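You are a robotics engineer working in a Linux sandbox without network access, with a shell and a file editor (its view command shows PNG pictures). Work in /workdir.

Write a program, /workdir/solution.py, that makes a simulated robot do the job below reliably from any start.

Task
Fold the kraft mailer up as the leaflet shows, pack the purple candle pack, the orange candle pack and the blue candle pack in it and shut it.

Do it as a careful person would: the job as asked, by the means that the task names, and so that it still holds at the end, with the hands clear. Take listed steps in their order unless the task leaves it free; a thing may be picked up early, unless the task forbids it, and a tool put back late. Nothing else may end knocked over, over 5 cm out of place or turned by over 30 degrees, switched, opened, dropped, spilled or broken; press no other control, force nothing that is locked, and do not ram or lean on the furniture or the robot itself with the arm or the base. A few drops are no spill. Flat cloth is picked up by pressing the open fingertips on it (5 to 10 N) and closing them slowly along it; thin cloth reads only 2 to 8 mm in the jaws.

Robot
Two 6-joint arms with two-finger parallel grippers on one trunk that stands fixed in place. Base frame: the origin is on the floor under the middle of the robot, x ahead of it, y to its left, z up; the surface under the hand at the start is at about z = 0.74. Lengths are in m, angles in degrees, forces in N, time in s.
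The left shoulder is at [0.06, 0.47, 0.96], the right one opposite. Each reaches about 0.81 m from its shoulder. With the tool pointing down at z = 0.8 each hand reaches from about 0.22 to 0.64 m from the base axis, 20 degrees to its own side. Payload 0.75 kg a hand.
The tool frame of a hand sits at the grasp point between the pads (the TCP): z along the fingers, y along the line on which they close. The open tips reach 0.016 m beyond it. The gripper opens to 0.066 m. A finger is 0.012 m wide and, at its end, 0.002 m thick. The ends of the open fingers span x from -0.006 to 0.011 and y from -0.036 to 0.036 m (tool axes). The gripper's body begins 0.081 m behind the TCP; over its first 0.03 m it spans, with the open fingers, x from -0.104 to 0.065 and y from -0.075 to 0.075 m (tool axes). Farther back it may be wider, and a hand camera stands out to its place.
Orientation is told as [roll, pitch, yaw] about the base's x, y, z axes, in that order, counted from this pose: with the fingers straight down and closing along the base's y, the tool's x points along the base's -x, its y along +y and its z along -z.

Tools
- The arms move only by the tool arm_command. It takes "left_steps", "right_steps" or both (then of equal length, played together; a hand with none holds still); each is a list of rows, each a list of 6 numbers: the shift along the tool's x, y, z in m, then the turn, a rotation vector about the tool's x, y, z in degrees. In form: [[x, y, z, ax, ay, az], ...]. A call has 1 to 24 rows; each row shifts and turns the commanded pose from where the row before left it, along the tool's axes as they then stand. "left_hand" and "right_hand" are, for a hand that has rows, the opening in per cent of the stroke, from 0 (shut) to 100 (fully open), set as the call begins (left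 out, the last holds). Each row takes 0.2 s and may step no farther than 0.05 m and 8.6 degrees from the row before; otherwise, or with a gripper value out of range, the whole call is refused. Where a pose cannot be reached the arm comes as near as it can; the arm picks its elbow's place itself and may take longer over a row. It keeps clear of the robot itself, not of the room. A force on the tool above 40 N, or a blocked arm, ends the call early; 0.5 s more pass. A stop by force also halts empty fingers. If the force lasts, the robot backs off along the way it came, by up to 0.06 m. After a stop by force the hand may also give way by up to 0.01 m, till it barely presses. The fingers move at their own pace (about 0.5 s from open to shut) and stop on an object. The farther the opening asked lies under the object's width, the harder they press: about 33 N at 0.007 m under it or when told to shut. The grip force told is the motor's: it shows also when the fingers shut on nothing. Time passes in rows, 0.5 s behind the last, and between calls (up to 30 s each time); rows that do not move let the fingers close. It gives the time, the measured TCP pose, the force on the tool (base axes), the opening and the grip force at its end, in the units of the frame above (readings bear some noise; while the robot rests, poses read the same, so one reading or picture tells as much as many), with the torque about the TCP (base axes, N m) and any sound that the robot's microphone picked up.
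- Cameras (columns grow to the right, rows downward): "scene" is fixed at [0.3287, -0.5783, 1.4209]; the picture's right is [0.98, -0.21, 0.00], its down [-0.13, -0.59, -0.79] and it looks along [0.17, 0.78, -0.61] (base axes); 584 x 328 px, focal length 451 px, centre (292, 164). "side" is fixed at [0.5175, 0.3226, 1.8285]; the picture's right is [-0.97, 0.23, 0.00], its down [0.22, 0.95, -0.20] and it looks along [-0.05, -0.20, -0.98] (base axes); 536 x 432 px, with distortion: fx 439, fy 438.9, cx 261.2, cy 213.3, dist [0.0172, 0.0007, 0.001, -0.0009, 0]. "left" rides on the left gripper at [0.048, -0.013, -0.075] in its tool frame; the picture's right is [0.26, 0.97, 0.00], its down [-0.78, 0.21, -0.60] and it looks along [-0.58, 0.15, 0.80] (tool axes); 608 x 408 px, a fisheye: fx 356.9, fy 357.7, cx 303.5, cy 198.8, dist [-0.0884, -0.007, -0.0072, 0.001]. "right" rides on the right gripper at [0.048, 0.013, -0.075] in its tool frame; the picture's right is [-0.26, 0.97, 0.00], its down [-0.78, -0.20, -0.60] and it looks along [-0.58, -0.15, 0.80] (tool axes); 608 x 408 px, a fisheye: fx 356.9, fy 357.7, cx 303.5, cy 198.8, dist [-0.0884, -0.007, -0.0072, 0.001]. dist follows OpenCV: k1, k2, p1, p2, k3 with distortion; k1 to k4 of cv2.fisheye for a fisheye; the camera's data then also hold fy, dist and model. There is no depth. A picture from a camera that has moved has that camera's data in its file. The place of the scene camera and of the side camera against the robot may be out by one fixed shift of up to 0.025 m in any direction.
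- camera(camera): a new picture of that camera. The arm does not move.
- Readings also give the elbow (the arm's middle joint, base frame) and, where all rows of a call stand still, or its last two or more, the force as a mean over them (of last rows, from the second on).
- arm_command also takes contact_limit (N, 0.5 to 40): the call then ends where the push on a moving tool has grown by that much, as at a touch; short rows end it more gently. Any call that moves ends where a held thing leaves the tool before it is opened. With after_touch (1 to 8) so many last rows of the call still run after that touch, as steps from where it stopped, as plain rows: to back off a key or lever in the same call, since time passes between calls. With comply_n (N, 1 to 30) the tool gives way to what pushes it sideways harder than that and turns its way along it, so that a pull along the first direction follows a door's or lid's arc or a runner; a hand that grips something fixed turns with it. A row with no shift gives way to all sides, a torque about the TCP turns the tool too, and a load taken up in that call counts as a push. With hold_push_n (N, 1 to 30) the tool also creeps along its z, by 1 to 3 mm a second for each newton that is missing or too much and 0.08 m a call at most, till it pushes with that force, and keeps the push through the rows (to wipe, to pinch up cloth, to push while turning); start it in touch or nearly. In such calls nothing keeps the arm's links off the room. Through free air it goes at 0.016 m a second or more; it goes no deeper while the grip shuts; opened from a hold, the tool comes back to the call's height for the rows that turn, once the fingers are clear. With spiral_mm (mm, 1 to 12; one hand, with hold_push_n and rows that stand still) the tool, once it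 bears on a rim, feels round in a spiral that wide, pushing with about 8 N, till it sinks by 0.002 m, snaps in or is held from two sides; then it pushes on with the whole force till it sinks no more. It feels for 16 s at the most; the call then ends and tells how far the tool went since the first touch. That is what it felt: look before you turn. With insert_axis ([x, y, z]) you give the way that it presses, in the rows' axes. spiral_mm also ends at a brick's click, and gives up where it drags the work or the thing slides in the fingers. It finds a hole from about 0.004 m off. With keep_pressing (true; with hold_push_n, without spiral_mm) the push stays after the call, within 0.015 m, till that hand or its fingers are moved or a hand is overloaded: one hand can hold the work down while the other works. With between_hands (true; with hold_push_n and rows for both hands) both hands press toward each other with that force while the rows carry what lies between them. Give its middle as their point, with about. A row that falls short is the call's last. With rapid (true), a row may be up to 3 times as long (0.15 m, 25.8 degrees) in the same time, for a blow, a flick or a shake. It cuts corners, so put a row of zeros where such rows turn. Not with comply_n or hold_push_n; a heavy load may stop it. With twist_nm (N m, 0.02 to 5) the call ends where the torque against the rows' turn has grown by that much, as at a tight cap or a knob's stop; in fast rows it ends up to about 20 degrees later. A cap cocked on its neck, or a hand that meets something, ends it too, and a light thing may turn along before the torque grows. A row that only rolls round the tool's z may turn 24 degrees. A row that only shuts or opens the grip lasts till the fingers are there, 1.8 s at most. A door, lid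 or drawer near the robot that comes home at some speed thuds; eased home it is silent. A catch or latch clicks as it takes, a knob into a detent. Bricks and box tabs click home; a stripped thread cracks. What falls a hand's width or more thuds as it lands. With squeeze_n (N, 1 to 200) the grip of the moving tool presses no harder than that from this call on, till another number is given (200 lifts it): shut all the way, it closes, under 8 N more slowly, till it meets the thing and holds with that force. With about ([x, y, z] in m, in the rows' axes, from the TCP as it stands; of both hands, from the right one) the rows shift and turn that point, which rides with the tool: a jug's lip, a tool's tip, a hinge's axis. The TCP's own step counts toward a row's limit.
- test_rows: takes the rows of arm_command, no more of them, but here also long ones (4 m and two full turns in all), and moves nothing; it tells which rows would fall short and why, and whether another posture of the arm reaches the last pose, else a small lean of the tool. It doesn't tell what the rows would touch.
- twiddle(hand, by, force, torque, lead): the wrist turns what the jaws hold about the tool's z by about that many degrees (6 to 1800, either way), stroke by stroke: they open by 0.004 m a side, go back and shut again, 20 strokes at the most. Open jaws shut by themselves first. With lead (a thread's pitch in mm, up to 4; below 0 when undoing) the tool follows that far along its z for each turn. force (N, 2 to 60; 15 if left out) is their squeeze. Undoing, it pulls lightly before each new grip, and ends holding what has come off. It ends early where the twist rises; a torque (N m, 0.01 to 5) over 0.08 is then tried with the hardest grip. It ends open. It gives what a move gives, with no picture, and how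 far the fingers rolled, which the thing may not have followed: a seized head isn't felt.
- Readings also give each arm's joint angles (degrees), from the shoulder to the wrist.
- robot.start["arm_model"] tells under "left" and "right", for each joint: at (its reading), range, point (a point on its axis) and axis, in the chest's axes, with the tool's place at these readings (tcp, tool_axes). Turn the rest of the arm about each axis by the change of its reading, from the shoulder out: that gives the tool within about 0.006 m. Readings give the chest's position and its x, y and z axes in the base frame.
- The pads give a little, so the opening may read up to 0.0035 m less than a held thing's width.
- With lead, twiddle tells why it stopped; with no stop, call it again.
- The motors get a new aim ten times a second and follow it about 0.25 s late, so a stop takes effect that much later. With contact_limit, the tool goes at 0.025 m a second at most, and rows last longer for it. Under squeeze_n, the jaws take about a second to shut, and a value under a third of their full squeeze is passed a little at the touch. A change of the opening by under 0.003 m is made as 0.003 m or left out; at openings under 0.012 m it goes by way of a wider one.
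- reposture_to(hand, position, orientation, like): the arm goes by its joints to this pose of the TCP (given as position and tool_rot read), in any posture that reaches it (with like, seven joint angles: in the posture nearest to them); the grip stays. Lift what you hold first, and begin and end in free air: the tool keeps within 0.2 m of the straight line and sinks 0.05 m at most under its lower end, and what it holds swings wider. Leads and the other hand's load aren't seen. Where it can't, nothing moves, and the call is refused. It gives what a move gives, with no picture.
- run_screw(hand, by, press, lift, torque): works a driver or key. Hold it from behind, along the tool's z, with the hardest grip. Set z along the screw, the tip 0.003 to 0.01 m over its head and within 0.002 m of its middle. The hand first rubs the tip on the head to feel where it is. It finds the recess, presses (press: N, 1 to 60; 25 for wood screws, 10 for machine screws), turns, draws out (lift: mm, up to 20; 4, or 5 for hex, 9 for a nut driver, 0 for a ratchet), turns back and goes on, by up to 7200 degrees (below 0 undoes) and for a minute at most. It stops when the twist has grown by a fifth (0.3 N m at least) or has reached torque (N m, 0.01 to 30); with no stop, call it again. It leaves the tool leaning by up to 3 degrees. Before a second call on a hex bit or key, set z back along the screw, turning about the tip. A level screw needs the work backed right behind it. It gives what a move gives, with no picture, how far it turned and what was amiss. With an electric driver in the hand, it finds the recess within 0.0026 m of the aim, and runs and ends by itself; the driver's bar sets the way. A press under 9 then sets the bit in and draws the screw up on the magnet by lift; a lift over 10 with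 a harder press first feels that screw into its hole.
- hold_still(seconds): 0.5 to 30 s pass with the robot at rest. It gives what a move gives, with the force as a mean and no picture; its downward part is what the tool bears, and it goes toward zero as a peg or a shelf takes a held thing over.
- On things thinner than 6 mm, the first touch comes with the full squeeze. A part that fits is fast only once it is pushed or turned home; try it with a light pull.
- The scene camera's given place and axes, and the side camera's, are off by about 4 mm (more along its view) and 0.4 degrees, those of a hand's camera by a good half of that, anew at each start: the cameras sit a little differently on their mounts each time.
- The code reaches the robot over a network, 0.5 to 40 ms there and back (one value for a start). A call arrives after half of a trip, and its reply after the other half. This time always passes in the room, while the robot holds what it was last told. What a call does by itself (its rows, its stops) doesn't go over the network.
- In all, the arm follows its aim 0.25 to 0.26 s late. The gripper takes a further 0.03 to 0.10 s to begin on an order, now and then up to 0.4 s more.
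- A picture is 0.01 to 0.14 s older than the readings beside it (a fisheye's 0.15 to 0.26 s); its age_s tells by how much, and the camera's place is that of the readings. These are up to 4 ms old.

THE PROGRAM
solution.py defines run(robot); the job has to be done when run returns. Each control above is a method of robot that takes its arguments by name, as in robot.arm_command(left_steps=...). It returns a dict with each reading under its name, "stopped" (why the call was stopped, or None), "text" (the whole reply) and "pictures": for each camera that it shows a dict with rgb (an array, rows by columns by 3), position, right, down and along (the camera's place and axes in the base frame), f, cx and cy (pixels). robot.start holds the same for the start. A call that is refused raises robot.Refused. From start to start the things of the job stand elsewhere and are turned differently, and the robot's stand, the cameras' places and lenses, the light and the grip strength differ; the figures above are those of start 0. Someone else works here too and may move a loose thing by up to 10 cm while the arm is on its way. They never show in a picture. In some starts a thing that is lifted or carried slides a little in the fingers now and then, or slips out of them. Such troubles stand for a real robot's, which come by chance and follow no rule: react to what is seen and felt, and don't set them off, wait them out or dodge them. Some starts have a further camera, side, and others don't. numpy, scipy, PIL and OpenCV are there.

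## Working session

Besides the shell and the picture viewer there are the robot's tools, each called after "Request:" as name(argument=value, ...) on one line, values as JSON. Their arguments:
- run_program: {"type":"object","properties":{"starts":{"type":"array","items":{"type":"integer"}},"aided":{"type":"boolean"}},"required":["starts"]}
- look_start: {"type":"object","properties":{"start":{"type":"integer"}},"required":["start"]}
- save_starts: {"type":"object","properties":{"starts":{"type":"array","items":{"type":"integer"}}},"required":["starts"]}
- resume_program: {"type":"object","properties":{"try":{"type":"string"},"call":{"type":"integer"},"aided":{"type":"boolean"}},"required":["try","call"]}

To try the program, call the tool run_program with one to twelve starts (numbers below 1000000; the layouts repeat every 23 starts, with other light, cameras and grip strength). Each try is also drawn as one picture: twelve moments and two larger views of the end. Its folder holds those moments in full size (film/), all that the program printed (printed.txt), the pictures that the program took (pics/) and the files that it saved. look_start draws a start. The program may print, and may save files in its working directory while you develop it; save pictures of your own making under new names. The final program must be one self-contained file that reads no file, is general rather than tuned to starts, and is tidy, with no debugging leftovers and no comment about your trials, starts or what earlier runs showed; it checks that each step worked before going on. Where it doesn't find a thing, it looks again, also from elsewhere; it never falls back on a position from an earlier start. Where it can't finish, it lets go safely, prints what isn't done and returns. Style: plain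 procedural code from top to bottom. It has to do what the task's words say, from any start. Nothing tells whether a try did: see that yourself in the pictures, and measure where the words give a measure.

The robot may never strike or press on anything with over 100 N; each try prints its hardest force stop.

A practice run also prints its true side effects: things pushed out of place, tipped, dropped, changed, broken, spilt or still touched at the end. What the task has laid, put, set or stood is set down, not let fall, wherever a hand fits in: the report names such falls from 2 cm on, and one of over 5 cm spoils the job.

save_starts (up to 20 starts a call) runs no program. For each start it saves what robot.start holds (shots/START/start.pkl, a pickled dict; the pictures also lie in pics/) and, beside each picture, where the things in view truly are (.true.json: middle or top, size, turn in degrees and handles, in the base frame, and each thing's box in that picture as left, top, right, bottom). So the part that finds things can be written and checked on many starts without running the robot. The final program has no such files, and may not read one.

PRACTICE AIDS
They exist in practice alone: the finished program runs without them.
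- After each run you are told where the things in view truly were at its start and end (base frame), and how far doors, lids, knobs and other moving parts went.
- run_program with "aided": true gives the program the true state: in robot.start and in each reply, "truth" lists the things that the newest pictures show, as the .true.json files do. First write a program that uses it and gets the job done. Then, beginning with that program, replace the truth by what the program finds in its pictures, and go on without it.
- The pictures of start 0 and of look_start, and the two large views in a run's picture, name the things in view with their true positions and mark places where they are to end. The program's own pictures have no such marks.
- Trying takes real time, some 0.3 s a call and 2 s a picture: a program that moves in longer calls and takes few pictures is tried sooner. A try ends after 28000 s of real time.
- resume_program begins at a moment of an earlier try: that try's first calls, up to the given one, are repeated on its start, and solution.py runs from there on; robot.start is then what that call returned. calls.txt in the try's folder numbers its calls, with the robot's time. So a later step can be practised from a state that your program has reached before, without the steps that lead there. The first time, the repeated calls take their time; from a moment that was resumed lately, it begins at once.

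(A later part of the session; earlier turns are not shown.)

View /tmp/end_098.png

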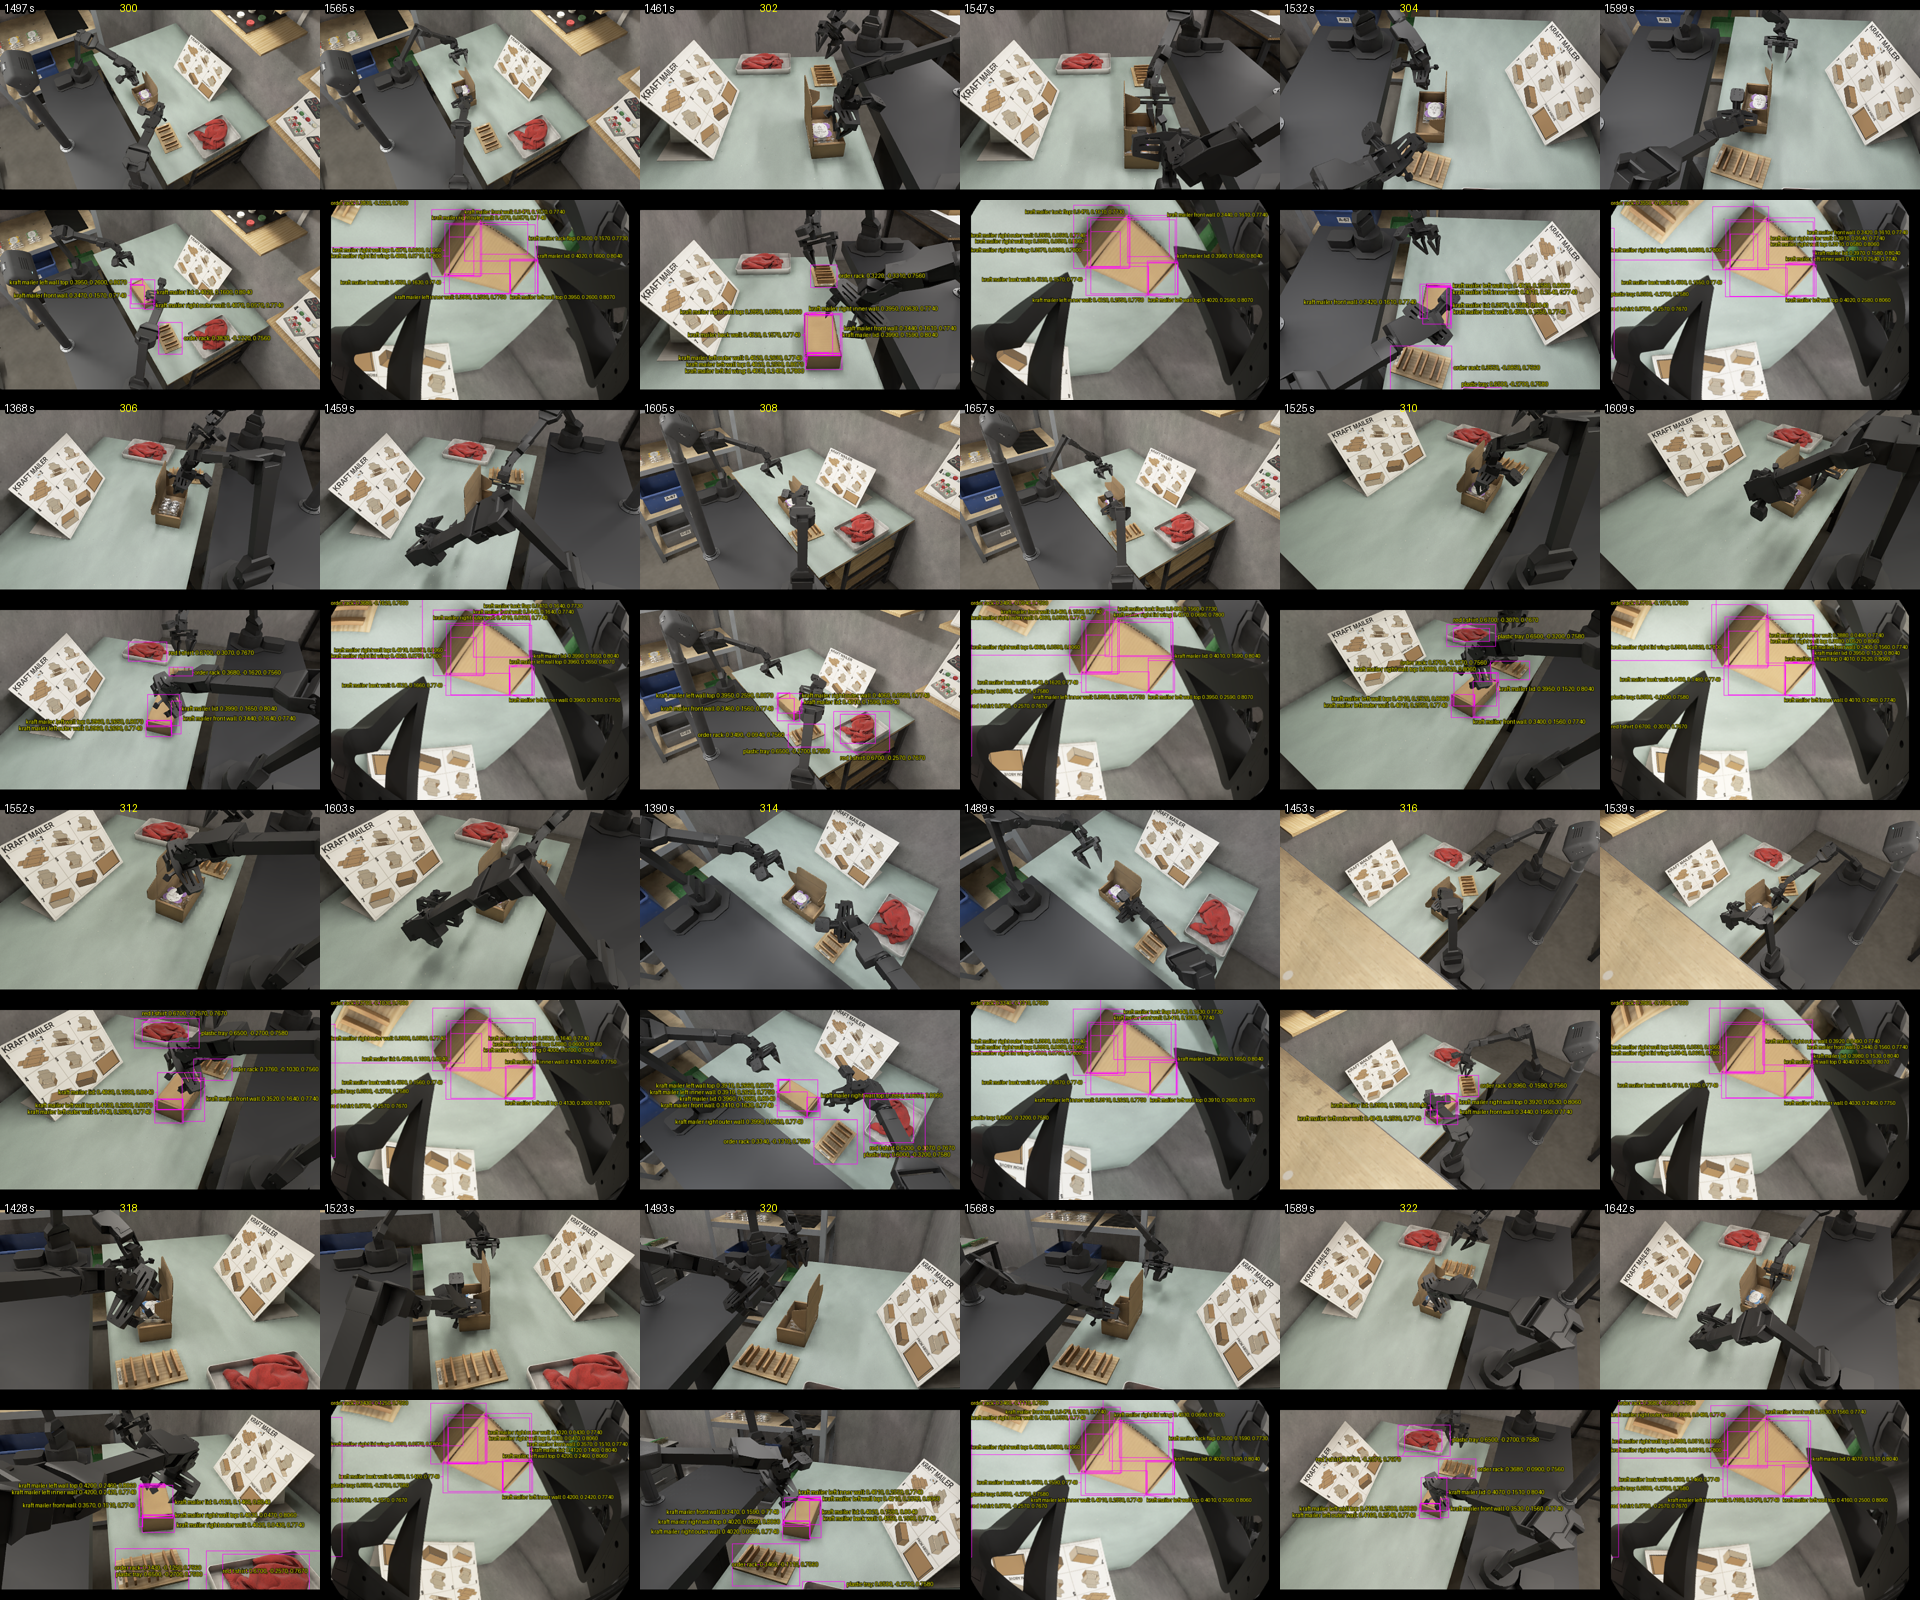

